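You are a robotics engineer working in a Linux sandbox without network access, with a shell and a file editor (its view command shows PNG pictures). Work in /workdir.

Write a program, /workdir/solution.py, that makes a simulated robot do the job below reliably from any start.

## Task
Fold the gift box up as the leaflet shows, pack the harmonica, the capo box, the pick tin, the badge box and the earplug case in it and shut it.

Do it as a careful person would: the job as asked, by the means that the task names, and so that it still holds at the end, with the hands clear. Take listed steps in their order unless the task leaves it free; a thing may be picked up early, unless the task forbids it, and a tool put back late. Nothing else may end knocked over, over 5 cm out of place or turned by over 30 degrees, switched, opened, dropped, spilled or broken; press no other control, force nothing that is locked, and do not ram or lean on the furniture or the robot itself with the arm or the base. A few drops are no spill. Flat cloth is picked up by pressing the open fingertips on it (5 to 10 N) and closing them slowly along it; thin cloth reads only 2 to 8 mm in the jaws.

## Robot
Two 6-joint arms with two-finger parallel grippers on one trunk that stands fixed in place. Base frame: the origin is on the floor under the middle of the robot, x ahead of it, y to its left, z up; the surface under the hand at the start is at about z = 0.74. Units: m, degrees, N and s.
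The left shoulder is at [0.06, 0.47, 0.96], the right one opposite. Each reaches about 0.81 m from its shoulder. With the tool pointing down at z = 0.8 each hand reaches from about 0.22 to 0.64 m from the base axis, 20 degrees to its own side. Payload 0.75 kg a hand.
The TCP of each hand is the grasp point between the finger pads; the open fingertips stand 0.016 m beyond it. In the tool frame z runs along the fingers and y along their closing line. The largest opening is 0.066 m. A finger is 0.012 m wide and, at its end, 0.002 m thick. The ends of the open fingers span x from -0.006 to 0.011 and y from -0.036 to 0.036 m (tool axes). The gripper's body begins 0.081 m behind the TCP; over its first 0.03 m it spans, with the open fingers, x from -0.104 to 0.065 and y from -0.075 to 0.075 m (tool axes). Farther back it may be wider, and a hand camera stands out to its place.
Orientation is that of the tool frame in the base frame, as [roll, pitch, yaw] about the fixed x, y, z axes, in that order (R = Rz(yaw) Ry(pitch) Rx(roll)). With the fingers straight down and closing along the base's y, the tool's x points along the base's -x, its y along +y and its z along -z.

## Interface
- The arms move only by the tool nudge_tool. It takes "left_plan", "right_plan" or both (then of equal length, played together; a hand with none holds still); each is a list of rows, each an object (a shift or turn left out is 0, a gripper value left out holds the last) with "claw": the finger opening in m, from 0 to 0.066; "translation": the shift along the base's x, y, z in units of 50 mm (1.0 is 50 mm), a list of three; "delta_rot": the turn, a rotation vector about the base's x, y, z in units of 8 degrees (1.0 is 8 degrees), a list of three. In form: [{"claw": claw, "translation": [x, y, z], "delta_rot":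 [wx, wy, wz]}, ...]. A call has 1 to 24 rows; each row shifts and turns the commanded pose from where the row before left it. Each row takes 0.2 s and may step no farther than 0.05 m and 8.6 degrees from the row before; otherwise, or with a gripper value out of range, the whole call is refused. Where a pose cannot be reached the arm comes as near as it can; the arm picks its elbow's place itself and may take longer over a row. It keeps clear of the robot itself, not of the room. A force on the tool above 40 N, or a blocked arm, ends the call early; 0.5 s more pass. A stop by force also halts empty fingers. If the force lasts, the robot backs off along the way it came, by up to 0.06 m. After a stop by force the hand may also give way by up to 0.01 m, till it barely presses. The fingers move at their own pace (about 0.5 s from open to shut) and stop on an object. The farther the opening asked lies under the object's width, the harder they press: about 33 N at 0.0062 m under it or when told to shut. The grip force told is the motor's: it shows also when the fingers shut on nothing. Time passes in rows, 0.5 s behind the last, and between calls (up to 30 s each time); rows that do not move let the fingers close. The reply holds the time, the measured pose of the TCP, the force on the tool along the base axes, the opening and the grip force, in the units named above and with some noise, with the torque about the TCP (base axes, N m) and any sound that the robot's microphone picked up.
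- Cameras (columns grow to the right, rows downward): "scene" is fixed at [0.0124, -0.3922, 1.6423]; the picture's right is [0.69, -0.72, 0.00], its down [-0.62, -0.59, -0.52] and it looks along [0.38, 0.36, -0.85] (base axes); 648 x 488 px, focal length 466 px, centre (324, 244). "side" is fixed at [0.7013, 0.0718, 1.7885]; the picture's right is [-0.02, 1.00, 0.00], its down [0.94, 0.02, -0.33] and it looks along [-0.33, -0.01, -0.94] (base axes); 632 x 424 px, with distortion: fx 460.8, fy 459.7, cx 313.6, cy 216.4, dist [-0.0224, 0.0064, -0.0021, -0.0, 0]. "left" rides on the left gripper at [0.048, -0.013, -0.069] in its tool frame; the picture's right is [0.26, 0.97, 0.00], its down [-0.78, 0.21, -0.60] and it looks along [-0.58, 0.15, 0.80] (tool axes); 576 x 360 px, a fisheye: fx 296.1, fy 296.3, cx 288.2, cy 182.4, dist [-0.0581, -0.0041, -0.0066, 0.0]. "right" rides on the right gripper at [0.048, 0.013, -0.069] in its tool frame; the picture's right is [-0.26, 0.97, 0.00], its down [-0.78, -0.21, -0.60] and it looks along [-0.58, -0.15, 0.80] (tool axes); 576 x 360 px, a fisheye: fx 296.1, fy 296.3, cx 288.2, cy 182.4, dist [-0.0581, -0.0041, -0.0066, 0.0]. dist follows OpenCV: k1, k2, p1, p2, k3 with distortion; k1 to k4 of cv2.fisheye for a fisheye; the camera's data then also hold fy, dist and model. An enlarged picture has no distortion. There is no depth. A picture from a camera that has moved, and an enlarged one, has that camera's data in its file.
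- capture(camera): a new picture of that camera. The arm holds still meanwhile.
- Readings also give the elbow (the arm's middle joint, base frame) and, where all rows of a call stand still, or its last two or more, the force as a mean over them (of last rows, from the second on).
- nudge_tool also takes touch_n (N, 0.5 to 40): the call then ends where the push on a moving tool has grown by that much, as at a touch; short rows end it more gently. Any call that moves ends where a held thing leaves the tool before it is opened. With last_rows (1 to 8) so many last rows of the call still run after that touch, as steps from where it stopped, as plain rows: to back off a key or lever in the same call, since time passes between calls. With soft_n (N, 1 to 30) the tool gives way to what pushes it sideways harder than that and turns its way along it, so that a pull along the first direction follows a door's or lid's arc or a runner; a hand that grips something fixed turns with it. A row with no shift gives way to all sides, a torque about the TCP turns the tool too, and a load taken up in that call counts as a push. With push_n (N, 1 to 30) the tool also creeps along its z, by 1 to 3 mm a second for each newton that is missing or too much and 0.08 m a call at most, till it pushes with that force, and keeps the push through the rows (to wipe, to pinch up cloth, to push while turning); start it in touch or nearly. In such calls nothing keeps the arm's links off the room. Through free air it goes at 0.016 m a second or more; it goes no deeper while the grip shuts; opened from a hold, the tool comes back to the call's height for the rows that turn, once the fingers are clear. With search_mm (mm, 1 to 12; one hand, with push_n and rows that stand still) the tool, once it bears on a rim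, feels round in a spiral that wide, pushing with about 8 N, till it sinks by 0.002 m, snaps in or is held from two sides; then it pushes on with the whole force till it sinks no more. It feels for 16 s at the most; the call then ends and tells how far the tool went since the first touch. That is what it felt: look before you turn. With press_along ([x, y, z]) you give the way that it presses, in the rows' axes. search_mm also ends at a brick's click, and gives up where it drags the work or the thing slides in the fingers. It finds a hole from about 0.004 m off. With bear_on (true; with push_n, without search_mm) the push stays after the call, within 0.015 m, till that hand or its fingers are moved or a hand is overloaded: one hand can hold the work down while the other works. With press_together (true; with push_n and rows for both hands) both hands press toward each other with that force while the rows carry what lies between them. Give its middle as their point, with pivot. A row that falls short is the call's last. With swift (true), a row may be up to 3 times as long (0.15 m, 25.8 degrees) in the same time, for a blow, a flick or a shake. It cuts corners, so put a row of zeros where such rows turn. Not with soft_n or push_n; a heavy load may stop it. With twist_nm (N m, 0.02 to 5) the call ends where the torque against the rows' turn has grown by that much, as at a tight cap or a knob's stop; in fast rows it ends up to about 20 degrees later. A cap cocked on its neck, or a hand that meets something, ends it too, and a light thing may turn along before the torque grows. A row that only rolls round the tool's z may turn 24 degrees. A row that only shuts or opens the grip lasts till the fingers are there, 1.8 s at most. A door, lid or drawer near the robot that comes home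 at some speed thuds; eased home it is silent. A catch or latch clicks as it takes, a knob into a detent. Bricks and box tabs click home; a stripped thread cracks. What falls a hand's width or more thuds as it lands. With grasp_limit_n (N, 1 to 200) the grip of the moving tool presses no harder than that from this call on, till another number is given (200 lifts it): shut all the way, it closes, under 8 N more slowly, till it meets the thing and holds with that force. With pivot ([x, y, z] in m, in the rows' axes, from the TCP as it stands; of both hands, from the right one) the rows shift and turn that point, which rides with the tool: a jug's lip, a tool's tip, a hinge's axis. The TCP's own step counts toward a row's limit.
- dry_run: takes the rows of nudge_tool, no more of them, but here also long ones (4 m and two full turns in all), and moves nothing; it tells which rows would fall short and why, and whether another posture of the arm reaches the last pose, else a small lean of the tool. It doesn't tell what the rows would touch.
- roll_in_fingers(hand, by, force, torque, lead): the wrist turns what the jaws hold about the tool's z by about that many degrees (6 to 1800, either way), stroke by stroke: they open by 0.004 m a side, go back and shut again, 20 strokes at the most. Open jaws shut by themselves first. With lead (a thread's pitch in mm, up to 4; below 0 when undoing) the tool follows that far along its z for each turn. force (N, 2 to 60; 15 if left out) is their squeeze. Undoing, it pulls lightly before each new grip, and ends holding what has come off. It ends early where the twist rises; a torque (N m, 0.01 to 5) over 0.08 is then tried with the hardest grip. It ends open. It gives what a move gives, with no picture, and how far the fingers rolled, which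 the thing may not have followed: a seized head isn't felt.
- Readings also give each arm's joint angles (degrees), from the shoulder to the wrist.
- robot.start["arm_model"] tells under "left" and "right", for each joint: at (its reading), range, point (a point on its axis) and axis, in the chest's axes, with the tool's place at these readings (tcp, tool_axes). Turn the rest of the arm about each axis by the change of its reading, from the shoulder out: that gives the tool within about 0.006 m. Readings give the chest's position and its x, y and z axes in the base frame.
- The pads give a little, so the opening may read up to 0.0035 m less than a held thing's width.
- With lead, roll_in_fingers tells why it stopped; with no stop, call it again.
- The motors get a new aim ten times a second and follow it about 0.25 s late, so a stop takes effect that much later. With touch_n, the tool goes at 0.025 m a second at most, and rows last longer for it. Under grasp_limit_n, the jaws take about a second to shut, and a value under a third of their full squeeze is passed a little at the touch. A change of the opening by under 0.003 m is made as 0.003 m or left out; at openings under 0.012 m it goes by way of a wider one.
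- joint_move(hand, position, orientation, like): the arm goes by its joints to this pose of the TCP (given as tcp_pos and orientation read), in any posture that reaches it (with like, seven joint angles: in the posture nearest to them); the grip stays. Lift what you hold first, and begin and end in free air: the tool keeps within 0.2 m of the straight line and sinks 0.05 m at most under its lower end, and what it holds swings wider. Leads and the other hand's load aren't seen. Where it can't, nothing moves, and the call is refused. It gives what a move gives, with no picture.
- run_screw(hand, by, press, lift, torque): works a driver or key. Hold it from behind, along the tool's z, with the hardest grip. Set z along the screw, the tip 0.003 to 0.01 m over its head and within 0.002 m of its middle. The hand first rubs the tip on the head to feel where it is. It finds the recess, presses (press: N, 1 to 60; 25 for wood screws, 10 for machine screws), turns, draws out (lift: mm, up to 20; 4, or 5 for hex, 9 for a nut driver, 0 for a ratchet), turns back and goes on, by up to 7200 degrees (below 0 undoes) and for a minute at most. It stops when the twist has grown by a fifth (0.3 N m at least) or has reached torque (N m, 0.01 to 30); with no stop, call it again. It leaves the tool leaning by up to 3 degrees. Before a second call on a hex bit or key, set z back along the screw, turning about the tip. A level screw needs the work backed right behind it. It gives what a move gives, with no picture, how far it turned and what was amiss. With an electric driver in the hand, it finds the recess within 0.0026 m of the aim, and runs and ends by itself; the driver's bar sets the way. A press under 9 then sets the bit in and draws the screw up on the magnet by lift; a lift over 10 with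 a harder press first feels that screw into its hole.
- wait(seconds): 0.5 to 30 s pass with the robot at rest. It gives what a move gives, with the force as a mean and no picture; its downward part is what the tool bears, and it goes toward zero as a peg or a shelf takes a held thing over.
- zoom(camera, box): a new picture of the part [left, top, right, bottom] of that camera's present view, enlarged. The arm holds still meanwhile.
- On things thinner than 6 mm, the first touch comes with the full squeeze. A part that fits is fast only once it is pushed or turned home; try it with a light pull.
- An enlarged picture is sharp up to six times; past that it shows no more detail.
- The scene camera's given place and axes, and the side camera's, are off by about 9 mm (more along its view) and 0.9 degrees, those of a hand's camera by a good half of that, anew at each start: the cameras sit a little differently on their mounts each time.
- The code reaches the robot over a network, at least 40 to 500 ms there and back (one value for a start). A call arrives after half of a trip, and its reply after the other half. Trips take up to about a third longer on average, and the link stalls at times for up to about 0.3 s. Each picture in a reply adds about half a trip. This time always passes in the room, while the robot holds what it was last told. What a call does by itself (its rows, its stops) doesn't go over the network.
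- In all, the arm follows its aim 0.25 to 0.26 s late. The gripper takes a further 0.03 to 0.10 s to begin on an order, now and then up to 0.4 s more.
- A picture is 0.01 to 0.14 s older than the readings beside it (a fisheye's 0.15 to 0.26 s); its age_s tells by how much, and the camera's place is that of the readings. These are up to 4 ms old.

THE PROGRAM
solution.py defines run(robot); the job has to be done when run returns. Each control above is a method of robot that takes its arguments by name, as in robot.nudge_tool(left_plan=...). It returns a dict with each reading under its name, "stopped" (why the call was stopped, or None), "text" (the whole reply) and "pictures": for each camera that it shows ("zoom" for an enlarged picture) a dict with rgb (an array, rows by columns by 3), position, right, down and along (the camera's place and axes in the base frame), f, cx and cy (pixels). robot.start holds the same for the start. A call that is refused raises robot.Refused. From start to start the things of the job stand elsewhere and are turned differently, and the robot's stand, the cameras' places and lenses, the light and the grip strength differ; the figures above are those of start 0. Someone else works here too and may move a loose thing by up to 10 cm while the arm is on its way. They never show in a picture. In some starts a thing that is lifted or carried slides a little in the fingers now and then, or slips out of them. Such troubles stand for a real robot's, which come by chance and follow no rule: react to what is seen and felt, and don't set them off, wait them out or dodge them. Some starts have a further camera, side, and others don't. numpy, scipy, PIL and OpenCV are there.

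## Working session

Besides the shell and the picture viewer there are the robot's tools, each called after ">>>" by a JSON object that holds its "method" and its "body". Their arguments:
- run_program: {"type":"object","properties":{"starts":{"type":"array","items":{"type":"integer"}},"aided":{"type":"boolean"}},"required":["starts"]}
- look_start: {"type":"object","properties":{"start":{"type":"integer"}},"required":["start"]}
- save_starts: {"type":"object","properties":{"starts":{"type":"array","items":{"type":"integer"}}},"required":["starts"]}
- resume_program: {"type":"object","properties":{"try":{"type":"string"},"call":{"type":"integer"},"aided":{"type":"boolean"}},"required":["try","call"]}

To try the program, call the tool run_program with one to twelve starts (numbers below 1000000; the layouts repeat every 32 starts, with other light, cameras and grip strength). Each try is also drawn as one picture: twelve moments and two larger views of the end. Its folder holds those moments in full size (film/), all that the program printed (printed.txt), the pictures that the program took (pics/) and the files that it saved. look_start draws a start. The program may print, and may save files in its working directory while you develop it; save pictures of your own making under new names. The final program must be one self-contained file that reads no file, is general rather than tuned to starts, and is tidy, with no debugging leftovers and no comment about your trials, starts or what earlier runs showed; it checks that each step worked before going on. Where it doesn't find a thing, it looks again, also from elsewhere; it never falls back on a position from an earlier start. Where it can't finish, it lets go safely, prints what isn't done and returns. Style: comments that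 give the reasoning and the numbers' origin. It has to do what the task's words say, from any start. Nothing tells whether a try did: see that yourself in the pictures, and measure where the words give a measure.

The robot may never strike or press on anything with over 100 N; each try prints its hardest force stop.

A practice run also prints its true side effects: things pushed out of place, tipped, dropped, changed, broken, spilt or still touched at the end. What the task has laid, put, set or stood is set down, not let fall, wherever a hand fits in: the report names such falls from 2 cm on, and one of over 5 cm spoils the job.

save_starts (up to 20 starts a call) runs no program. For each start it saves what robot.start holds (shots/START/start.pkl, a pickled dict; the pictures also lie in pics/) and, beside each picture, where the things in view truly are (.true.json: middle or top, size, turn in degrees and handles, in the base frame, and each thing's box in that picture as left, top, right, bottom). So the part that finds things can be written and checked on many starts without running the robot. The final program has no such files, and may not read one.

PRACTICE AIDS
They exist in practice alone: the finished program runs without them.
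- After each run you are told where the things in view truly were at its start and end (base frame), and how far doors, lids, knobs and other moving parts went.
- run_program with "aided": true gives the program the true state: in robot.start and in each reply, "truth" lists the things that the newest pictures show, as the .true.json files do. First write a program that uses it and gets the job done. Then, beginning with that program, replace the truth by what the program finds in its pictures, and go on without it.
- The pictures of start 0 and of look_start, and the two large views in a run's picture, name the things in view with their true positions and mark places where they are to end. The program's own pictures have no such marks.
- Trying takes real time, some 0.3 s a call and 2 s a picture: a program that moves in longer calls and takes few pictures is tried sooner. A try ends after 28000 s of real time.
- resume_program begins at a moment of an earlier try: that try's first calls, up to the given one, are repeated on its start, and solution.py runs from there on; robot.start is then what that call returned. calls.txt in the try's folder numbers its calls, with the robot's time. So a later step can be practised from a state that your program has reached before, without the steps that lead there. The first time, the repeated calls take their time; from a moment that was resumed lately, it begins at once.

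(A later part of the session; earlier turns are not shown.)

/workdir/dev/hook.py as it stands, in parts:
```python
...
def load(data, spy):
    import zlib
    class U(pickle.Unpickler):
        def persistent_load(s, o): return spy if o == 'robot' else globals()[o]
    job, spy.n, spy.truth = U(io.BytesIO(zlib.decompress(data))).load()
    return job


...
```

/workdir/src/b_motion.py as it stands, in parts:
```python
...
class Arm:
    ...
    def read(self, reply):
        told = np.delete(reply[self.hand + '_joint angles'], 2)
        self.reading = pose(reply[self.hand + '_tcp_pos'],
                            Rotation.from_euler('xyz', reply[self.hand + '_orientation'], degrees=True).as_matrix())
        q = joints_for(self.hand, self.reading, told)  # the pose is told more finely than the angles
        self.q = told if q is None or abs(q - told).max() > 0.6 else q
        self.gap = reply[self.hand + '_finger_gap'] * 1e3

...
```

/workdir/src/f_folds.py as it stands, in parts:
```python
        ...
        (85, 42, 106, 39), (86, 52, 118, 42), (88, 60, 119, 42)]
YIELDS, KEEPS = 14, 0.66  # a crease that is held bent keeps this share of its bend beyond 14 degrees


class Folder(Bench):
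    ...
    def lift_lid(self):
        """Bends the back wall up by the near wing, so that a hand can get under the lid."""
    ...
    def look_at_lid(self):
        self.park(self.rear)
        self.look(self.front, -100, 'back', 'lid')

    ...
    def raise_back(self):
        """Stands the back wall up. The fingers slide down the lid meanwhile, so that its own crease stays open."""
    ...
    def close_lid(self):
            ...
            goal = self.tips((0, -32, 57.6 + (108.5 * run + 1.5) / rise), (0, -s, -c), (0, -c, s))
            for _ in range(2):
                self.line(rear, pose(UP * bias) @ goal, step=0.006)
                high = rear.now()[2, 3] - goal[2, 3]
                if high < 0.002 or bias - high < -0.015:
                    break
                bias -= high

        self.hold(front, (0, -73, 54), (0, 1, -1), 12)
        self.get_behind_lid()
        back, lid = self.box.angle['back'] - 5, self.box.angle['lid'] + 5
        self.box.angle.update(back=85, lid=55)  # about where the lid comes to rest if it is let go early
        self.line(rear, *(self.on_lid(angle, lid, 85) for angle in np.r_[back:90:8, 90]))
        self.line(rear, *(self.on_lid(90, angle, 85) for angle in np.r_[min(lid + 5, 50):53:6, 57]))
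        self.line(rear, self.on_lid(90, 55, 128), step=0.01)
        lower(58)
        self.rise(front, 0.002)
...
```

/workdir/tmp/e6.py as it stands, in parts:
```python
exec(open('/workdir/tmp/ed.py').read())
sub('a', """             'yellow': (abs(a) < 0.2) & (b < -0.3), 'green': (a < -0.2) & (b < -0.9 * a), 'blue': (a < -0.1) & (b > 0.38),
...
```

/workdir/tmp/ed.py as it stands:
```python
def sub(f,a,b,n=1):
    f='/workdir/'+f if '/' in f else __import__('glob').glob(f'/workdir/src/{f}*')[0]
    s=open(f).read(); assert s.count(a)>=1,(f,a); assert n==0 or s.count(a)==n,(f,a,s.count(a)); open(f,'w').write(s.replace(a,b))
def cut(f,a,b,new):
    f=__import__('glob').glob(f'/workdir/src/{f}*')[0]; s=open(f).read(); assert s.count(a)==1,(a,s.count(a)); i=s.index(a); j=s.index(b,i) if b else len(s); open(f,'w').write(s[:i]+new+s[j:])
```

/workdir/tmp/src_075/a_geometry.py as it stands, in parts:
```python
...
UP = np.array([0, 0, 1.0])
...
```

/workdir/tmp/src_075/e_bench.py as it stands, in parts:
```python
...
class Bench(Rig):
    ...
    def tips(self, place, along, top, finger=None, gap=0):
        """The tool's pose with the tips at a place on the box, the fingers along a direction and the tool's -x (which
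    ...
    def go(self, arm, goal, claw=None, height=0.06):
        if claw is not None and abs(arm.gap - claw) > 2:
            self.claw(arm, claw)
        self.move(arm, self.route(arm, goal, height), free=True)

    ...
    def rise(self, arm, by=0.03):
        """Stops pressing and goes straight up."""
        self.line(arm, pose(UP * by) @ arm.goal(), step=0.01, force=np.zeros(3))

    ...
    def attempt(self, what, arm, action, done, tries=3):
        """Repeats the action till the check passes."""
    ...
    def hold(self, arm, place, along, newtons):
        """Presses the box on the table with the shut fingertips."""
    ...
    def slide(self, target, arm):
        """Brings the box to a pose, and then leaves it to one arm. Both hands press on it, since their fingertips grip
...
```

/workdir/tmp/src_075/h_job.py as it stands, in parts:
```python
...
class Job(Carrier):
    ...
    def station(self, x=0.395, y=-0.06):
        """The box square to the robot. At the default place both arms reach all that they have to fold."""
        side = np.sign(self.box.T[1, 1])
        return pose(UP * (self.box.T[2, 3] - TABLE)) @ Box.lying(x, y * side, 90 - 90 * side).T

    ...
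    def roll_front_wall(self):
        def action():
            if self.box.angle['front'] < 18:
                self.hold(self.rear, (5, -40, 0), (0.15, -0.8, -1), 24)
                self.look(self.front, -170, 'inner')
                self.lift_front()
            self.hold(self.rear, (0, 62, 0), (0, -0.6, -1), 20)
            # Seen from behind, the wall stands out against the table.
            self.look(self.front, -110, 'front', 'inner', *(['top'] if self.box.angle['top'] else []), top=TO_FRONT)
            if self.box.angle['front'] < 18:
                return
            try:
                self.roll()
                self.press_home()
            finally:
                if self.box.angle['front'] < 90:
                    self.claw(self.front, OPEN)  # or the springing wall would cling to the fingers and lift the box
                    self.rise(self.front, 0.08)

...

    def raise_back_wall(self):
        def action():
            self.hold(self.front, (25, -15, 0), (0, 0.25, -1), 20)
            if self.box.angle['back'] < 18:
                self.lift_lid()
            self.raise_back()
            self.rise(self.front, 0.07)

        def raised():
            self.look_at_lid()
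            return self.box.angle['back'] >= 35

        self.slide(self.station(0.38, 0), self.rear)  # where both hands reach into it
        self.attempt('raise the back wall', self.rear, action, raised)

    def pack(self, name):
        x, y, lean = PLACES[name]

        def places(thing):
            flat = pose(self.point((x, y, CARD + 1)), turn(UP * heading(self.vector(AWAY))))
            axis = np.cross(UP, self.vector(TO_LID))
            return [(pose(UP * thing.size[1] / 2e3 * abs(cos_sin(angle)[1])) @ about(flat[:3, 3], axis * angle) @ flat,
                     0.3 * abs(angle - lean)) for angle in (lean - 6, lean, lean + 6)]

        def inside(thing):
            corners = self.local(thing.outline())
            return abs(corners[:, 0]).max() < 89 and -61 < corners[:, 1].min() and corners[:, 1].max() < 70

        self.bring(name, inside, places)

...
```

```bash
cd /workdir && cat src/e_bench.py && cat mk.sh dev/hook.py mockall.sh
```

```text
# ---------------------------------------------------------------------------------------------- working on the box

DOWN, AWAY, TO_LID, TO_FRONT = (0, 0, -1), (1, 0, 0), (0, 1, 0), (0, -1, 0)
PLATFORM = (0.17, 0.835)  # x and z of the upper front edge of the platform that the arms stand on


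class Bench(Rig):
    """What all the steps share: where the box is, moves in its axes, looking at it, holding it and sliding it."""

    def __init__(self, robot):
        super().__init__(robot)
        self.box = self.front = self.rear = None  # the hands on the side of the front wall and of the lid
        self.wood = np.zeros(CELLS.shape[:2])  # votes for bare table, less those for anything else but card or fingers

    def note_table(self, picture):
        colour = picture.colour
        self.wood += from_above(picture, np.where(colour['wood'], 2, (colour['card'] | colour['dark']) - 1))

    def other(self, arm):
        return self.rear if arm is self.front else self.front

    def vector(self, v):
        return self.box.T[:3, :3] @ np.asarray(v, float)

    def point(self, place):
        return apply(self.box.T, np.asarray(place) / 1e3)

    def local(self, point):
        return apply(inverse(self.box.T), point) * 1e3

    def tips(self, place, along, top, finger=None, gap=0):
        """The tool's pose with the tips at a place on the box, the fingers along a direction and the tool's -x (which
        its camera looks toward) near `top`. With `finger`, it is the finger on that side that is at the place."""
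        z, x = unit(self.vector(along)), -self.vector(top)
        x = unit(x - z * (x @ z))
        y = np.cross(z, x)
        offset = 0 if finger is None else np.sign(y @ self.vector(finger)) * gap / 2e3
        return pose(self.point(place) - y * offset, np.array([x, y, z]).T)

    def outward(self, arm, place, lean):
        """A direction for the fingers that leans the wrist back toward its shoulder, which spares the arm's reach."""
        c, s = cos_sin(lean)
        return unit((place - self.local(SHOULDER[arm.hand])) * [1, 1, 0]) * s - UP * c

    def lifted(self, poses, height=0.0):
        """The poses raised to this height at least, and so that the open gripper is 25 mm over card and platform;
        more over the lid, whose place adds up the errors of three creases."""
        card, hand = self.box.relief(), gripper(OPEN)
        card += 0.2 * np.maximum(card - TABLE - 0.06, 0)
        relief = np.where(CELLS[..., 0] < PLATFORM[0] + 0.02, PLATFORM[1], card)
        lifts = [max((relief[cells(points)] + 0.025 - points[:, 2]).max(), TABLE + height - T[2, 3], 0)
                 for T in poses for points in [apply(T, hand)]]
        return [pose(UP * max(lifts[max(i - 1, 0):i + 2])) @ T for i, T in enumerate(poses)]

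    def route(self, arm, goal, height=0.06):
        """A joint path up, across and down to the goal. It goes down at half speed, since a stop comes 0.25 s late."""
        poses = self.lifted([arm.at(q) for q in (arm.aim, *arm.swing(goal, 0.035))], height)
        rows = int(apart(poses[-1], goal)[0] / 0.02) + 1
        return arm.line(poses + [blend(poses[-1], goal, (i + 1) / rows) for i in range(rows)], step=0.04, angle=10)

    def go(self, arm, goal, claw=None, height=0.06):
        if claw is not None and abs(arm.gap - claw) > 2:
            self.claw(arm, claw)
        self.move(arm, self.route(arm, goal, height), free=True)

    def parked(self, arm):
        side = SIDE[arm.hand]
        return pose([0.27, 0.40 * side, 0.98], pointing(-18 * side, 0))

    def at_work(self, *arms):
        return [arm for arm in arms if apart(arm.goal(), self.parked(arm))[0] > 0.012]

    def park(self, *arms):
        if paths := {arm: self.route(arm, self.parked(arm), 0.12) for arm in self.at_work(*arms)}:
            self.play(paths, free=True)

    def rise(self, arm, by=0.03):
        """Stops pressing and goes straight up."""
        self.line(arm, pose(UP * by) @ arm.goal(), step=0.01, force=np.zeros(3))

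    def back_off(self, arm):
        """Frees a hand wherever it is: it eases its push, lets go and draws back along its fingers, then up. Its
        command may be unknown, and is taken anew from where each of these moves ends."""
        def draw_back(by):
            arm.sure = False
            self.line(arm, arm.goal() @ pose(-UP * by), step=0.01, free=True)

        for action in (lambda: self.push(arm, 0, 2), lambda: arm.gap > 1.2 and self.claw(arm, arm.gap + 22),
                       lambda: draw_back(0.02), lambda: draw_back(0.025), lambda: self.rise(arm, 0.04)):
            try:
                action()
            except Trouble:
                continue

    def attempt(self, what, arm, action, done, tries=3):
        """Repeats the action till the check passes."""
        for _ in range(tries):
            try:
                action()
            except Trouble as trouble:
                print(f'{what}: {trouble}')
                self.back_off(arm)
            if done():
                return
            print(f'{what}: not done yet')
        raise Trouble(f'could not {what}')

    def locate(self, arm, *names, picture=None, within=0):
        """Corrects the box's pose and the named creases from where the hand is; tells whether the picture fitted."""
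        box, share = fit_box(self.box, picture or self.view(arm), names, arm.now()[:3, 3], within)
        if share > 0.6:
            self.box = box
        return share > 0.6

    def look(self, arm, y, *names, top=None):
        """Looks at the box from over its middle line. If that picture does not fit, the box may have been moved, so
        the hand looks from higher up and the search widens."""
        top, back = top or (TO_LID if arm is self.front else TO_FRONT), -1 if arm is self.front else 1
        for place, within in (((0, y, 130), 0), ((-50, y + 40 * back, 190), 120), ((20, y + 70 * back, 220), 180)):
            leans = (self.tips(place, self.outward(arm, place, lean), top) for lean in range(0, 41, 5))
            self.go(arm, next((T for T in leans if arm.stretch(T) < EASY_STRETCH - 0.02), self.parked(arm)), OPEN)
            if self.locate(arm, *names, within=within):
                return
        raise Trouble('lost sight of the box')

    def hold(self, arm, place, along, newtons):
        """Presses the box on the table with the shut fingertips."""
        if arm.force.any():
            self.rise(arm, 0.02)
        self.go(arm, self.tips(place + UP * 12, along, AWAY), claw=0)
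        self.line(arm, self.tips(place + UP * 2, along, AWAY), step=0.005)
        arm.contact = np.zeros(3)
        self.push(arm, newtons)

    def slide(self, target, arm):
        """Brings the box to a pose, and then leaves it to one arm. Both hands press on it, since their fingertips grip
        the card better than the table does. The farther apart they stand, the better they turn it, so each takes the
        outermost panel that still lies flat."""
        def drag():
            start, held, angle = self.box.T, {}, self.box.angle
            for hand, y in ((self.rear, 295 if angle['flap'] < 8 else 225),
                            (self.front, -165 if angle['inner'] < 8 else -100 if angle['front'] < 8 else -5)):
                aside = np.clip((0.4 - self.point((0, y, 0))[0]) * 1e3, -40, 40)  # keeps the gripper off the platform
                spot = np.array([aside * (abs(y) > 150), y, 0])
                for lean in range(0, 41, 4):
                    along = self.outward(hand, spot, lean)
                    held[hand] = inverse(start) @ self.tips(spot + UP * 2, along, AWAY)
                    if max(hand.stretch(T @ held[hand]) for T in (start, target)) < EASY_STRETCH - 0.012:
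                        break
                self.hold(hand, spot, along, 6)
            ways, pulls = {hand: ((target - start) @ T)[:3, 3] for hand, T in held.items()}, {}
            for hand, way in ways.items():
                # The table's friction, about 0.7 of the push, would bend the arm back by a centimetre. An arm that
                # stretches out also loses some 7 N of its push to the friction in its joints.
                stretching = way[:2] @ unit((hand.goal()[:3, 3] - SHOULDER[hand.hand])[:2]) / 0.015
                pulls[hand] = 4.5 * way / max(np.linalg.norm(way), 0.012) - (6 + 7 * np.clip(stretching, 0, 1)) * UP
            shares = np.linspace(0, 1, 5 + int(max(map(np.linalg.norm, ways.values())) / 0.008))[1:]
            for part in (shares[:2], shares[2:]):
                self.play({hand: hand.line([blend(start, target, share) @ T for share in part], 1, 90)
                           for hand, T in held.items()}, force=pulls)
            self.play({hand: [hand.aim] * 2 for hand in held}, force=dict.fromkeys(held, -5 * UP))
            self.box.T = target

        def there():
            distance, angle = apart(self.box.T, target)
            return distance < 0.011 and angle < 3.5

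        def seen_there():
            for hand in self.arms.values():
                self.rise(hand, 0.02)
            self.park(self.other(arm))
            self.look(arm, -130 if arm is self.front else 180)
            return there()

        if not there():
            self.attempt('slide the box', arm, drag, seen_there, tries=6)

    # ---- finding the blank and calibrating on it

    def find_box(self):
        """Finds the flat blank; a true match scores over 0.55."""
        cameras = list(self.robot.start['pictures'])
        pictures = [Picture(self.robot.start['pictures'][name]) for name in cameras]
        for arm in (None, *self.arms.values()):
            if arm:
                self.park(*self.arms.values())
                self.move(arm, arm.swing(pose([0.3, 0.12 * SIDE[arm.hand], 1.03], pointing(0, 0))), free=True)
                self.wait(0.5)
                pictures = [self.capture(name) for name in cameras]
            self.box, quality = find_blank(pictures)
            if quality > 0.5:
                hands = [self.arms['right'], self.arms['left']]
                self.front, self.rear = hands if self.box.T[1, 1] > 0 else hands[::-1]
                return
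        raise Trouble('the flat box is not to be seen')

    def calibrate_arms(self):
        """The readings are out by millimetres and degrees, more than the folds allow. Each hand photographs the blank
        from poses that vary all its joints; its own fingers in those pictures tell where their tips are."""
        reference, shots, views, from_tips = Box(self.box.T), [], [], {}
        told = {hand: arm.camera for hand, arm in self.arms.items()}
        middle = self.point((0, 65, 0))
        self.park(*self.arms.values())
        for hand, arm in self.arms.items():
            side, pictures, count = SIDE[hand], [], len(shots)
            # from the blank's middle: x, y toward the arm, height; lean, sideways lean, spin. The last four are spares.
            for dx, dy, z, lean, aside, spin in (
                    (-0.03, 0.22, 0.19, 0, 0, 0), (-0.05, 0.10, 0.12, 10, 0, -70), (0.03, 0.12, 0.08, 15, 0, 80),
                    (-0.02, 0.10, 0.08, 15, 25, 20), (-0.08, 0.04, 0.08, 15, -25, -20), (-0.12, 0.16, 0.06, -8, 0, 10),
                    (0.0, 0.08, 0.12, 25, 0, -120), (-0.06, 0.15, 0.14, 5, 15, -30), (-0.1, 0.1, 0.1, 10, -15, 50),
                    (-0.02, 0.14, 0.16, 10, 0, 110), (-0.08, 0.18, 0.12, 0, 0, 30)):
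                if len(pictures) >= 7 and len(shots) - count >= 6:
                    break
                place = np.array([np.clip(middle[0] + dx, 0.27, 0.46), middle[1] + dy * side, TABLE + z])
                facing = turn(UP * heading(place - SHOULDER[hand])) @ turn([aside * side, 0, 0])
                poses = (pose(place, facing @ pointing(0, lean + more, spin * side)) for more in range(0, 45, 5))
                goal = next((T for T in poses if arm.stretch(T) < 0.58 and arm.joints(T) is not None), None)
                if goal is None:
                    continue
                self.move(arm, arm.swing(goal), free=True)
                pictures.append(self.view(arm))
                views.append((arm, arm.q, pictures[-1]))
                pictures[-1].T = reference.T @ inverse(self.box.T) @ pictures[-1].T
                if shot := camera_from_blank(pictures[-1], reference):
                    shots.append((hand, arm.q, *shot))
                    self.box.T, found = calibrate(shots, reference, told)
                    for other in self.arms.values():
                        other.zero, other.camera = found[other.hand]
            self.park(arm)
            # The fingertips' middle lies 4 mm along the tool's x from the TCP.
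            from_tips[hand], share = camera_from_fingers(pictures, arm.gap / 1e3, pose([-0.004, 0, -TIPS]) @ told[hand])
            if len(shots) - count < 4 or share < 0.5:
                raise Trouble(f'could not calibrate the {hand} arm')
        for hand, arm in self.arms.items():
            arm.tool = arm.camera @ inverse(from_tips[hand])
        for arm, q, picture in views:
            picture.T = forward(arm.hand, q + arm.zero) @ arm.camera
            self.note_table(picture)
#!/bin/bash
# mk.sh final | mk.sh [python line appended after the hook]
cd /workdir
python3 - "$@" <<'PY'
import sys,glob
s='\n\n\n'.join(open(f).read().strip('\n') for f in sorted(glob.glob('src/*.py')))+'\n'
if sys.argv[1:]!=['final']: s+=open('dev/hook.py').read()+'\n'.join(sys.argv[1:])+'\n'
open('solution.py','w').write(s)
PY


# ================================================================================================ development hook
import pickle, io, sys, traceback
np.set_printoptions(precision=1, suppress=True, linewidth=200)
RESUME = None
QUIET = False


class Spy:
    def __init__(s, robot):
        s.robot, s.start, s.Refused, s.n, s.truth, s.log, s.said = robot, robot.start, robot.Refused, 0, {}, [], {}
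        s.note(robot.start)

    def note(s, r):
        for t in r.get('truth', []):
            s.truth[t['name']] = dict(t, n=s.n)

    def __getattr__(s, name):
        def call(**kw):
            r = getattr(s.robot, name)(**kw)
            s.n += 1
            s.note(r)
            odd = [l[:330 if 'reach' in l else 60] for l in r['text'].split('\n') if l and not l.startswith(('left_', 'right_', 'time', 'chest', 'taken', 'left joints', 'right joints')) and 'times; it has' not in l and 'stops so far' not in l]
            if odd:
                print(s.n, '!!', odd)
            f, stack = sys._getframe(1), []
            while f:
                if f.f_code.co_name not in ('call', 'play', 'move', 'wrapped', '<lambda>', 'attempt'):
                    stack.append(f'{f.f_code.co_name}:{f.f_lineno}')
                if f.f_code.co_name == 'run': break
                f = f.f_back
            s.log.append(dict(n=s.n, name=name, stack=stack[:-1], time=r.get('time'), text=odd, truth=r.get('truth'), F={h: r.get(h + '_contact_force') for h in SIDE}))
            return r
        return call


def dump(job):
    class P(pickle.Pickler):
        def persistent_id(s, o):
            if o is job.robot: return 'robot'
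            if isinstance(o, type) and globals().get(o.__name__) is o and o.__name__ in ('Job', 'Arm', 'Box', 'Thing'): return o.__name__
    f = io.BytesIO(); P(f).dump((job, job.robot.n, job.robot.truth)); import zlib; return zlib.compress(f.getvalue(), 1)


def load(data, spy):
    import zlib
    class U(pickle.Unpickler):
        def persistent_load(s, o): return spy if o == 'robot' else globals()[o]
    job, spy.n, spy.truth = U(io.BytesIO(zlib.decompress(data))).load()
    return job


def true_angles(spy, fresh=True):
    swap = {'left': 'near', 'right': 'far'}
    if abs(spy.truth.get('gift box', {}).get('yaw', 0)) > 90: swap = {'left': 'far', 'right': 'near'}
    out = {}
    for n, t in spy.truth.items():
        if 'now' in t and (t['n'] == spy.n or not fresh):
            w = [swap.get(x, x) for x in n[9:].split() if x != 'wall']
            out[' '.join(x for x in w if x != 'lid' or len(w) == 1)] = t['now']
    return out


def spy_on():
    call0, fit0, find0 = Rig.call, fit_box, find_thing

    def call(self, name, **kw):
        try:
            return call0(self, name, **kw)
        finally:
            L = self.robot.log
            if L and 'arms' not in L[-1] and getattr(self, 'box', None):
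                L[-1]['arms'] = {h: dict(at=self.local(a.now()[:3, 3]), err=(a.now() - a.goal())[:3, 3] * 1e3, gap=a.gap, force=a.force, q=a.q, T=a.now(), cam=forward(h, a.q + a.zero) @ a.camera) for h, a in self.arms.items()}
                L[-1]['box'] = (self.box.T, dict(self.box.angle)); L[-1]['hands'] = [k[:-5] for k in kw if k.endswith('_plan')]; L[-1]['angles'] = true_angles(self.robot)
    Rig.call = call

    def fit(box, picture, names, anchor, within=0):
        b, share = fit0(box, picture, names, anchor, within); t = SPY.truth.get('gift box'); A = true_angles(SPY, False)
        off = '' if not t else f"off {(b.T[:2, 3] - t['centre'][:2]) * 1e3} {(heading(b.T[:, 1]) - 90 - t['yaw'] + 180) % 360 - 180:.1f}"
        SPY.log[-1]['fit'] = f"fit {share:.2f} moved {(b.T - box.T)[:2, 3] * 1e3} {off} " + ' '.join(f"{n}:{b.angle[n]:.0f}" + (f'({A[n]:.0f})' if n in A else '') for n in names)
        if share <= 0.6: print(SPY.n, SPY.log[-1]['fit'])
        return b, share

    def find(picture, guesses, *a, **k):
        name = guesses[0].name
        thing, q = find0(picture, guesses, *a, **k); t = SPY.truth.get(name)
        off = '' if not t else f"off {(thing.xy - t['centre'][:2]) * 1e3} {(thing.yaw - t['yaw'] + 90) % 180 - 90:.0f}"
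        SPY.log[-1]['fit'] = SPY.log[-1].get('fit', '') + f" | {name} {q:.2f} " + (f"{thing.xy * 1e3} {off}" if q > 0.3 else '')
        return thing, q
    globals().update(fit_box=fit, find_thing=find)


def run(robot):
    global SPY
    SPY = spy = Spy(robot); spy_on(); states = {}
    if RESUME:
        saved = pickle.load(open(f'/workdir/runs/{RESUME[0]}/states.pkl', 'rb')); first = RESUME[1]
        job = load(saved[first][1], spy)
        if type(robot).__name__ == 'Mock': robot.adopt(job)
    else:
        job, first = Job(spy), 0
    if type(robot).__name__ == 'Mock': robot.job = job
    try:
        for i, (what, step) in enumerate(job.steps()):
            if first <= i < (RESUME[2] if RESUME and len(RESUME) > 2 else globals().get('LAST', 99)):
                states[i] = (spy.n, dump(job)); QUIET or print(f'[{i}@{spy.n}]', end=' ')
                step()
        states[i + 1] = (spy.n, dump(job))
        print('DONE', spy.n)
    except Trouble as e:
        print('TROUBLE', what, spy.n, e)
    except Exception:
        print(traceback.format_exc()[-900:])
    finally:
        pickle.dump(states, open('states.pkl', 'wb')); pickle.dump(spy.log, open('log.pkl', 'wb'))
#!/bin/bash
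cd /workdir; (FAST=1 python3 dev/mock2.py $(seq 0 15) > tmp/m1.txt 2>&1 &  FAST=1 python3 dev/mock2.py $(seq 16 31) > tmp/m2.txt 2>&1; wait)
python3 - <<'PY'
import re
s=open('/workdir/tmp/m1.txt').read()+open('/workdir/tmp/m2.txt').read()
s=re.sub(r"\d+ !! \['heard: click, click'\]\n","",s); s=re.sub(r"DONE \d+\n +calls (\d+).*",r"ok \1",s); s=re.sub(r"\w+>box:[12]?\d ","",s)
for l in s.split('\n'):
    if 'not done yet' not in l: print(l[:170])
PY
```

```bash
cd /workdir && cat > tmp/e1.py <<'EOF'
exec(open('/workdir/tmp/ed.py').read())
cut('h', "    def raise_back_wall(self):", "    def pack(self, name):", '''    def stand_back_wall(self, *hold):
        def action():
            self.hold(self.front, *hold)
            if self.box.angle['back'] < 18:
                self.lift_lid()
            self.raise_back()
            self.rise(self.front, 0.07)

        def raised():
            self.look_at_lid()
            return self.box.angle['back'] >= 35

        self.attempt('raise the back wall', self.rear, action, raised)

    def raise_back_wall(self):
        self.slide(self.station(0.38, 0), self.rear)  # where both hands reach into it
        self.stand_back_wall((25, -15, 0), (0, 0.25, -1), 20)

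''')
sub('h', '''        def action():
            if self.box.angle['back'] + self.box.angle['lid'] < 166:  # the flap is not in yet
''', '''        def action():
            if self.box.angle['back'] < 28:  # something has pressed it down again
                self.stand_back_wall(*ON_ROLL)
            if self.box.angle['back'] + self.box.angle['lid'] < 166:  # the flap is not in yet
''')
sub('f', "self.hold(front, (0, -73, 54), (0, 1, -1), 12)", "self.hold(front, *ON_ROLL)")
sub('f', "YIELDS, KEEPS = 14, 0.66  # a crease that is held bent keeps this share of its bend beyond 14 degrees\n", "YIELDS, KEEPS = 14, 0.66  # a crease that is held bent keeps this share of its bend beyond 14 degrees\nON_ROLL = (0, -73, 54), (0, 1, -1), 12  # how the packed box is held down: place, way of the fingers, newtons\n")
EOF
python3 tmp/e1.py && grep -n "def raise_back_wall" -B18 -A6 src/h_job.py && python3 - <<'EOF'
import pickle
s=pickle.load(open('/workdir/runs/077_start139/states.pkl','rb'))
print({k:v[0] for k,v in s.items()})
EOF
sed -n 1,5p runs/077_start139/calls.txt; grep -n "^94[6-9]\|^ *94[6-9]" runs/077_start139/calls.txt | cut -c1-120; ./mk.sh "RESUME=('077_start139',13)"
```

```text
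115-            self.overbend(rear, WHICH[side] + 'wing', hinge, (side, 0, 0), 45, (0, -0.1, -1), TO_FRONT, 92)
116-        # The flap is left short of square: its spring against the front wall is what keeps the lid shut.
117-        self.overbend(rear, 'flap', (0, 272.7, 0), TO_LID, 45, (0.1, 0, -1), AWAY, 72)
118-
119-    def stand_back_wall(self, *hold):
120-        def action():
121-            self.hold(self.front, *hold)
122-            if self.box.angle['back'] < 18:
123-                self.lift_lid()
124-            self.raise_back()
125-            self.rise(self.front, 0.07)
126-
127-        def raised():
128-            self.look_at_lid()
129-            return self.box.angle['back'] >= 35
130-
131-        self.attempt('raise the back wall', self.rear, action, raised)
132-
133:    def raise_back_wall(self):
134-        self.slide(self.station(0.38, 0), self.rear)  # where both hands reach into it
135-        self.stand_back_wall((25, -15, 0), (0, 0.25, -1), 20)
136-
137-    def pack(self, name):
138-        x, y, lean = PLACES[name]
139-
{12: 864, 13: 948}
1 5.1 s nudge_tool
2 6.8 s nudge_tool
3 8.1 s wait
4 8.2 s capture
5 11.2 s nudge_tool
946:946 2024.5 s nudge_tool
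947:947 2025.8 s wait
948:948 2026.0 s capture
949:949 2028.9 s nudge_tool
```

```bash
cd /workdir && cat > tmp/e1.py <<'EOF'
exec(open('/workdir/tmp/ed.py').read())
sub('e', '''        if arm.force.any():
            self.rise(arm, 0.02)
        self.go(arm, self.tips(place + UP * 12''', '''        self.go(arm, self.tips(place + UP * 12''')
sub('e', '''    def go(self, arm, goal, claw=None, height=0.06):
''', '''    def go(self, arm, goal, claw=None, height=0.06):
        if arm.force.any():
            self.rise(arm, 0.02)
''')
EOF
python3 tmp/e1.py && ./mk.sh "RESUME=('077_start139',13)" && cat src/b_motion.py
```

```text
# ------------------------------------------------------------------------------------------------------------ motion

OPEN = 66  # mm
TIPS = 0.016  # the fingertips' distance beyond the TCP
EASY_STRETCH = 0.56  # with the wrist farther from the shoulder, joint friction reads nearly as the 40 N force stop

# How each soft joint trails its command, from its readings at rest: degrees per N m of the arm's weight, degrees of
# play, and degrees per N m of a push at the tool. The first two are only first guesses and are learnt on the way.
SAG = np.array([0, 0.17, 0.08, 0.9, 0.5, 0])
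PLAY = np.array([0.21, 1.1, 0.54, 0.12, 0.37, 0.26])
GIVE = np.array([0.33, 0.17, 0.17, 0.7, 0.7, 3.0])

# Points on the gripper's rail, its two cameras and its motor, in tool axes from the fingertips (mm), and their spans.
PARTS = [((-22, 22), range(-75, 76, 25), (-97, -127)), ((-104, -75, -45), (-22, 22), (-104, -151)),
         ((40, 65), (-30, 0, 30), (-78, -116)), ((-35, 35), (-35, 35), (-150, -186))]
BODY = np.array([point for part in PARTS for point in product(*part)]) / 1e3
SPANS = np.array([[(min(values), max(values)) for values in part] for part in PARTS]) / 1e3


def body_clearance(T, points):
    """About how far the nearest of the points is from the gripper's body; below 0 it is inside."""
    points = apply(inverse(T), points)[:, None]
    return np.maximum(SPANS[..., 0] - points, points - SPANS[..., 1]).max(2).min(initial=1)


def finger_point(side, outer, back, gap, edge):
    """A point of a finger in tool axes from the tips (mm), `back` behind them. The tip is 10 by 1.9 mm, and the
    slopes are those of its four faces as the hand camera shows them."""
    x = 5 + 0.18 * back if edge > 0 else -5 - 0.376 * back
    return np.array([x, side * (gap / 2 + (1.9 + 0.47 * back if outer else 0.106 * back)), -back])


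def gripper(gap):
    """Points all over the gripper at this opening."""
    fingers = [finger_point(side, outer, back, gap, edge)
               for side, outer, back, edge in product((1, -1), (0, 1), range(0, 61, 6), (1, -1))]
    return np.r_[np.array(fingers) / 1e3, BODY]


class Arm:
    """An arm's readings and calibration, and the commands that bring its fingertips where they are wanted."""

    def __init__(self, hand, start):
        self.hand = hand
        self.read(start)
        self.zero = np.zeros(6)  # the joints' zero errors
        self.tool = pose(UP * TIPS)  # the point midway between the fingertips, from the TCP
        self.camera = inverse(self.reading) @ Picture(start['pictures'][hand]).T
        self.aim = self.q.copy()  # the joint readings that the last move aimed at
        self.ordered = self.q - SAG * gravity(hand, self.q)
        self.command = forward(hand, self.ordered)
        self.sure = True  # whether the command above is known to be the robot's
        self.way = np.zeros(6)  # the side of its play that each joint lies on, -1 to 1
        self.lag = np.stack([np.zeros(6), SAG, -PLAY], 1)
        self.doubt = np.array([np.diag([0.3, 0.3 * sag, 0.3 * play]) ** 2 for sag, play in zip(SAG, PLAY)])
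        self.leftover = np.zeros((3, 6))
        self.force, self.contact = np.zeros(3), np.zeros(3)  # the push that is kept up, and where on the tool

    def read(self, reply):
        told = np.delete(reply[self.hand + '_joint angles'], 2)
        self.reading = pose(reply[self.hand + '_tcp_pos'],
                            Rotation.from_euler('xyz', reply[self.hand + '_orientation'], degrees=True).as_matrix())
        q = joints_for(self.hand, self.reading, told)  # the pose is told more finely than the angles
        self.q = told if q is None or abs(q - told).max() > 0.6 else q
        self.gap = reply[self.hand + '_finger_gap'] * 1e3

    def restart(self):
        """After a stop, or a row that fell short, the robot commands about what keeps the hand where it is."""
        self.aim, self.ordered = self.q.copy(), self.q - (self.lag * self.causes(self.q)).sum(1)
        self.command, self.force, self.sure = forward(self.hand, self.ordered), np.zeros(3), False

    def at(self, q):
        return forward(self.hand, q + self.zero) @ self.tool

    def now(self):
        return self.at(self.q)

    def goal(self):
        return self.at(self.aim)

    def stretch(self, T):
        return np.linalg.norm(apply(T @ inverse(self.tool), -UP * HAND) - SHOULDER[self.hand])

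    def joints(self, T, near=None):
        q = joints_for(self.hand, T @ inverse(self.tool), None if near is None else near + self.zero)
        return q - self.zero if q is not None and ((q - self.zero > LOWEST) & (q - self.zero < HIGHEST)).all() else None

    def solve(self, T, near=None):
        q = self.joints(T, near)
        if q is None:
            raise Trouble(f'the {self.hand} hand cannot reach {T[:3, 3].round(3)}')
        return q

    def line(self, goals, step=0.03, angle=7):
        """A joint path along straight lines through the goals."""
        path = [self.aim]
        for goal in goals:
            T = self.at(path[-1])
            count = max(1, int(np.ceil(max(np.divide(apart(T, goal), (step, angle))) - 1e-6)))
            for i in range(count):
                path.append(self.solve(blend(T, goal, (i + 1) / count), path[-1]))
        return path[1:]

    def swing(self, goal, step=0.04):
        """A joint path that takes the tips straight to the goal and lets the wrist turn the way its limits allow."""
        start, end = self.aim, self.solve(goal)
        poses = [self.at(q) for q in np.linspace(start, end, 9)]
        count = 8 * max(max(np.divide(apart(a, b), (step, 7.5))) for a, b in zip(poses, poses[1:]))
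        count = int(max(count, abs(end - start).max() / 12)) + 1
        path = []
        for share in np.arange(1, count + 1) / count:
            q = start + (end - start) * share
            T = pose(poses[0][:3, 3] + (goal - poses[0])[:3, 3] * share, self.at(q)[:3, :3])
            straight = self.joints(T, q)
            path.append(q if straight is None or abs(straight - q).max() > 40 else straight)
        return path

    def causes(self, q):
        return np.stack([np.ones(6), gravity(self.hand, q), self.way], 1)

    def order(self, q, force):
        """Aims at the readings q: orders the joints beyond them by their lag and by what the push will bend them."""
        self.way, self.aim = np.clip(self.way + (q - self.aim) / 0.12, -1, 1), q
        if force[2] < -5:
            self.way[1] = 1  # a push down takes up the shoulder's play
        _, axes, points = chain(self.hand, q)
        load = (axes * np.cross(apply(self.at(q), self.contact) - points, force)).sum(1)
        error, way, where = self.leftover  # what the model missed at the last stop still holds near there
        near = np.exp(-(((q - where) / [15, 15, 15, 50, 50, 50]) ** 2).sum()) * np.clip(way * self.way, 0, 1)
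        self.ordered = q - (self.lag * self.causes(q)).sum(1) - error * near + GIVE * load
        return forward(self.hand, self.ordered)

    def learn(self):
        """Updates each joint's lag by recursive least squares from where it came to rest in free air."""
        causes = self.causes(self.q)
        if not self.sure:
            self.ordered = self.q - (self.lag * causes).sum(1)
            self.command, self.sure = forward(self.hand, self.ordered), True
        for j, error in enumerate(self.q - self.ordered - (self.lag * causes).sum(1)):
            self.doubt[j][0, 0] += 0.01 ** 2
            gain = self.doubt[j] @ causes[j] / (causes[j] @ self.doubt[j] @ causes[j] + 0.25 ** 2)
            self.lag[j] += gain * error
            self.doubt[j] -= np.outer(gain, causes[j] @ self.doubt[j])
        self.leftover = np.array([self.q - self.ordered - (self.lag * causes).sum(1), self.way, self.q])


class Rig:
    """Both arms, and the calls to the robot."""

    def __init__(self, robot):
        self.robot = robot
        self.arms = {hand: Arm(hand, robot.start) for hand in SIDE}
        self.clicks = 0

    def call(self, name, **arguments):
        try:
            reply = getattr(self.robot, name)(**arguments)
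        except self.robot.Refused as refusal:
            for arm in self.arms.values():
                arm.aim = arm.q.copy()
            raise Trouble(str(refusal)) from None
        if 'left_tcp_pos' in reply:
            for arm in self.arms.values():
                arm.read(reply)
        self.clicks += sum(line.count('click') for line in reply['text'].split('\n') if line.startswith('heard'))
        if reply.get('stopped'):
            # A stop resets both hands' commands, so a hand that was only holding the box has to press anew.
            holding = {arm: (arm.aim, arm.force) for hand, arm in self.arms.items() if arm.force.any()
                       and f'({hand} hand)' not in reply['stopped'] and hand + '_plan' not in arguments}
            for arm in self.arms.values():
                arm.restart()
            for arm, (q, force) in holding.items():
                self.play({arm: [q] * 3}, force={arm: force})
        return reply

    def play(self, paths, claw=None, force=None, free=False, **options):
        """Plays joint paths together. `claw` gives openings in mm (one, or one a row) and `force` the push that is to
        have built up by the end. After a move through free air the arms learn their lag."""
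        count = max(map(len, paths.values()))
        paths = {arm: np.array([arm.aim, *path]) for arm, path in paths.items()}
        forces = {arm: np.linspace(arm.force, (force or {}).get(arm, arm.force), count + 1) for arm in paths}
        plans = {arm: [] for arm in paths}
        for i in range(1, count + 1):
            goals = {}
            for arm, path in paths.items():
                q = np.array([np.interp(i / count, np.linspace(0, 1, len(path)), joint) for joint in path.T])
                arm.force = forces[arm][i]
                goals[arm] = arm.order(q, arm.force)
            split = int(max(max(np.divide(apart(arm.command, T), (0.049, 8.4))) for arm, T in goals.items())) + 1
            for arm, T in goals.items():
                row = {'translation': ((T - arm.command)[:3, 3] / 0.05 / split).tolist(),
                       'delta_rot': (turn_vector(T[:3, :3] @ arm.command[:3, :3].T) / 8 / split).tolist()}
                opening = (claw or {}).get(arm)
                if opening is not None:
                    row['claw'] = float(np.clip(opening[i - 1] if np.ndim(opening) else opening, 0, OPEN) / 1e3)
                plans[arm] += [row] * split
                arm.command = T
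        for i in range(0, max(map(len, plans.values())), 24):
            reply = self.call('nudge_tool', **{arm.hand + '_plan': plan[i:i + 24] for arm, plan in plans.items()},
                              **options)
            if reply['stopped']:
                raise Trouble(reply['stopped'])
            if 'out of reach' in reply['text']:
                for arm in paths:
                    arm.restart()
                raise Trouble('a pose is out of reach')
        for arm in paths:
            if free and not arm.force.any():
                arm.learn()

    def move(self, arm, path, claw=None, force=None, free=False):
        self.play({arm: path}, {arm: claw}, None if force is None else {arm: force}, free)

    def line(self, arm, *goals, step=0.03, angle=7, **more):
        self.move(arm, arm.line(goals, step, angle), **more)

    def push(self, arm, newtons, rows=3):
        """Presses down where the hand is."""
        self.move(arm, [arm.aim] * rows, force=-newtons * UP)

    def settle(self, arm):
        """Takes up what is left of the lag after a move through free air."""
        for _ in range(2):
            if apart(arm.now(), arm.goal())[0] > 0.0015:
                short = arm.aim - arm.q
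                arm.way = np.where(abs(short) > 0.15, np.sign(short), arm.way)
                self.move(arm, [arm.aim], free=True)

    def claw(self, arm, opening, limit=200):
        row = {'claw': float(np.clip(opening, 0, OPEN) / 1e3)}
        self.call('nudge_tool', **{arm.hand + '_plan': [row]}, grasp_limit_n=limit)

    def wait(self, seconds):
        self.call('wait', seconds=seconds)

    def capture(self, camera):
        return Picture(self.call('capture', camera=camera)['pictures'][camera])

    def view(self, arm):
        """A hand camera's picture with its calibrated pose. The picture is up to 0.26 s old, hence the pause."""
        self.wait(0.5)
        if not arm.force.any():
            arm.learn()
        picture = self.capture(arm.hand)
        picture.T = forward(arm.hand, arm.q + arm.zero) @ arm.camera
        return picture
```

>>> {"method": "resume_program", "body": {"try": "077_start139", "call": 948, "aided": true}}

```text
start 139: the program ran to its end; ended at 2232 s after 88 calls; force stops 1, the hardest at 45 N; side effects: gift earplugs was dropped, not set down; earplug case was let fall 13 cm into its place; picture: runs/078_start139/film.png
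truly, at the start (base frame, m): gift box middle [0.341, -0.051, 0.741], turned 25.0 degrees; harmonica middle [0.368, -0.439, 0.75], turned 80.0 degrees; gift box inside top [0.34, -0.05, 0.743], turned 25.0 degrees; capo box middle [0.542, -0.295, 0.75], turned -102.0 degrees; pick tin middle [0.255, -0.318, 0.749], turned 55.0 degrees; badge box middle [0.381, 0.385, 0.749], turned 78.0 degrees; earplug case middle [0.469, 0.343, 0.75], turned 127.0 degrees; gift box back wall middle [0.297, 0.043, 0.741], turned to -0.0 degrees (shut 90.0, open 0.0); gift box right back ear middle [0.409, 0.094, 0.741], turned to 0.0 degrees (shut 90.0, open 0.0); gift box right lid wing middle [0.356, 0.182, 0.741], turned to 0.0 degrees (shut 90.0, open 0.0); gift box lid middle [0.255, 0.131, 0.741], turned to -0.0 degrees (shut 90.0, open 0.0); gift box right side middle [0.452, 0.001, 0.741], turned to -0.0 degrees (shut 90.0, open 0.0); gift box left back ear middle [0.186, -0.01, 0.741], turned to 0.0 degrees (shut 90.0, open 0.0); gift box lid flap middle [0.216, 0.216, 0.741], turned to 0.0 degrees (shut 90.0, open 0.0); gift box left lid wing middle [0.152, 0.087, 0.741], turned to 0.0 degrees (shut 90.0, open 0.0); gift box left side middle [0.229, -0.103, 0.741], turned to 0.0 degrees (shut 90.0, open 0.0)
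truly, at the end (base frame, m): gift box middle [0.406, -0.118, 0.741], turned -1.0 degrees; harmonica middle [0.374, -0.074, 0.753], turned -5.0 degrees; gift box inside top [0.406, -0.117, 0.743], turned -1.0 degrees; capo box middle [0.373, -0.108, 0.753], turned 175.0 degrees; pick tin middle [0.453, -0.143, 0.752], turned 178.0 degrees; badge box middle [0.357, -0.105, 0.772], turned -3.0 degrees; earplug case middle [0.465, -0.081, 0.753], turned 43.0 degrees; gift box wall top middle [0.405, -0.192, 0.795], turned to 89.4 degrees (shut 90.0, open 0.0); gift box front wall middle [0.405, -0.195, 0.768], turned to 89.5 degrees (shut 90.0, open 0.0); gift box inner wall middle [0.405, -0.188, 0.768], turned to 89.8 degrees (shut 90.0, open 0.0); gift box lid flap middle [0.405, -0.184, 0.772], turned to 87.3 degrees (shut 90.0, open 0.0); gift box left lid wing middle [0.314, -0.113, 0.774], turned to 89.1 degrees (shut 90.0, open 0.0); gift box left side middle [0.309, -0.117, 0.768], turned to 89.3 degrees (shut 90.0, open 0.0); gift box lid middle [0.406, -0.111, 0.794], turned to 92.4 degrees (shut 90.0, open 0.0); gift box right lid wing middle [0.496, -0.116, 0.774], turned to 95.0 degrees (shut 90.0, open 0.0); gift box left back ear middle [0.339, -0.044, 0.768], turned to 89.4 degrees (shut 90.0, open 0.0)
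truly, parts that move: gift box back wall turns from 90 (shut) to 0 (open) degrees: -0 at the start, -0 to 90.6 on the way, 87.6 at the end; gift box right back ear turns from 90 (shut) to 0 (open) degrees: 0 at the start, 0 to 94.3 on the way, 93.5 at the end; gift box right lid wing turns from 90 (shut) to 0 (open) degrees: 0 at the start, 0 to 95.6 on the way, 95 at the end; gift box lid turns from 90 (shut) to 0 (open) degrees: -0 at the start, -2.8 to 92.4 on the way, 92.4 at the end; gift box right side turns from 90 (shut) to 0 (open) degrees: -0 at the start, -0 to 89.6 on the way, 89.6 at the end; gift box left back ear turns from 90 (shut) to 0 (open) degrees: 0 at the start, 0 to 93.2 on the way, 89.4 at the end; gift box lid flap turns from 90 (shut) to 0 (open) degrees: 0 at the start, 0 to 100.7 on the way, 87.3 at the end; gift box left lid wing turns from 90 (shut) to 0 (open) degrees: 0 at the start, 0 to 89.1 on the way, 89.1 at the end
[13@948] 958 !! ['stopped in row 3 (left hand): the force on the tool passed i']
raise the back wall: stopped in row 3 (left hand): the force on the tool passed its limit at 45 N (the readings are from after the stop); the commanded pose is now the measured one
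raise the back wall: not done yet
DONE 1036
```

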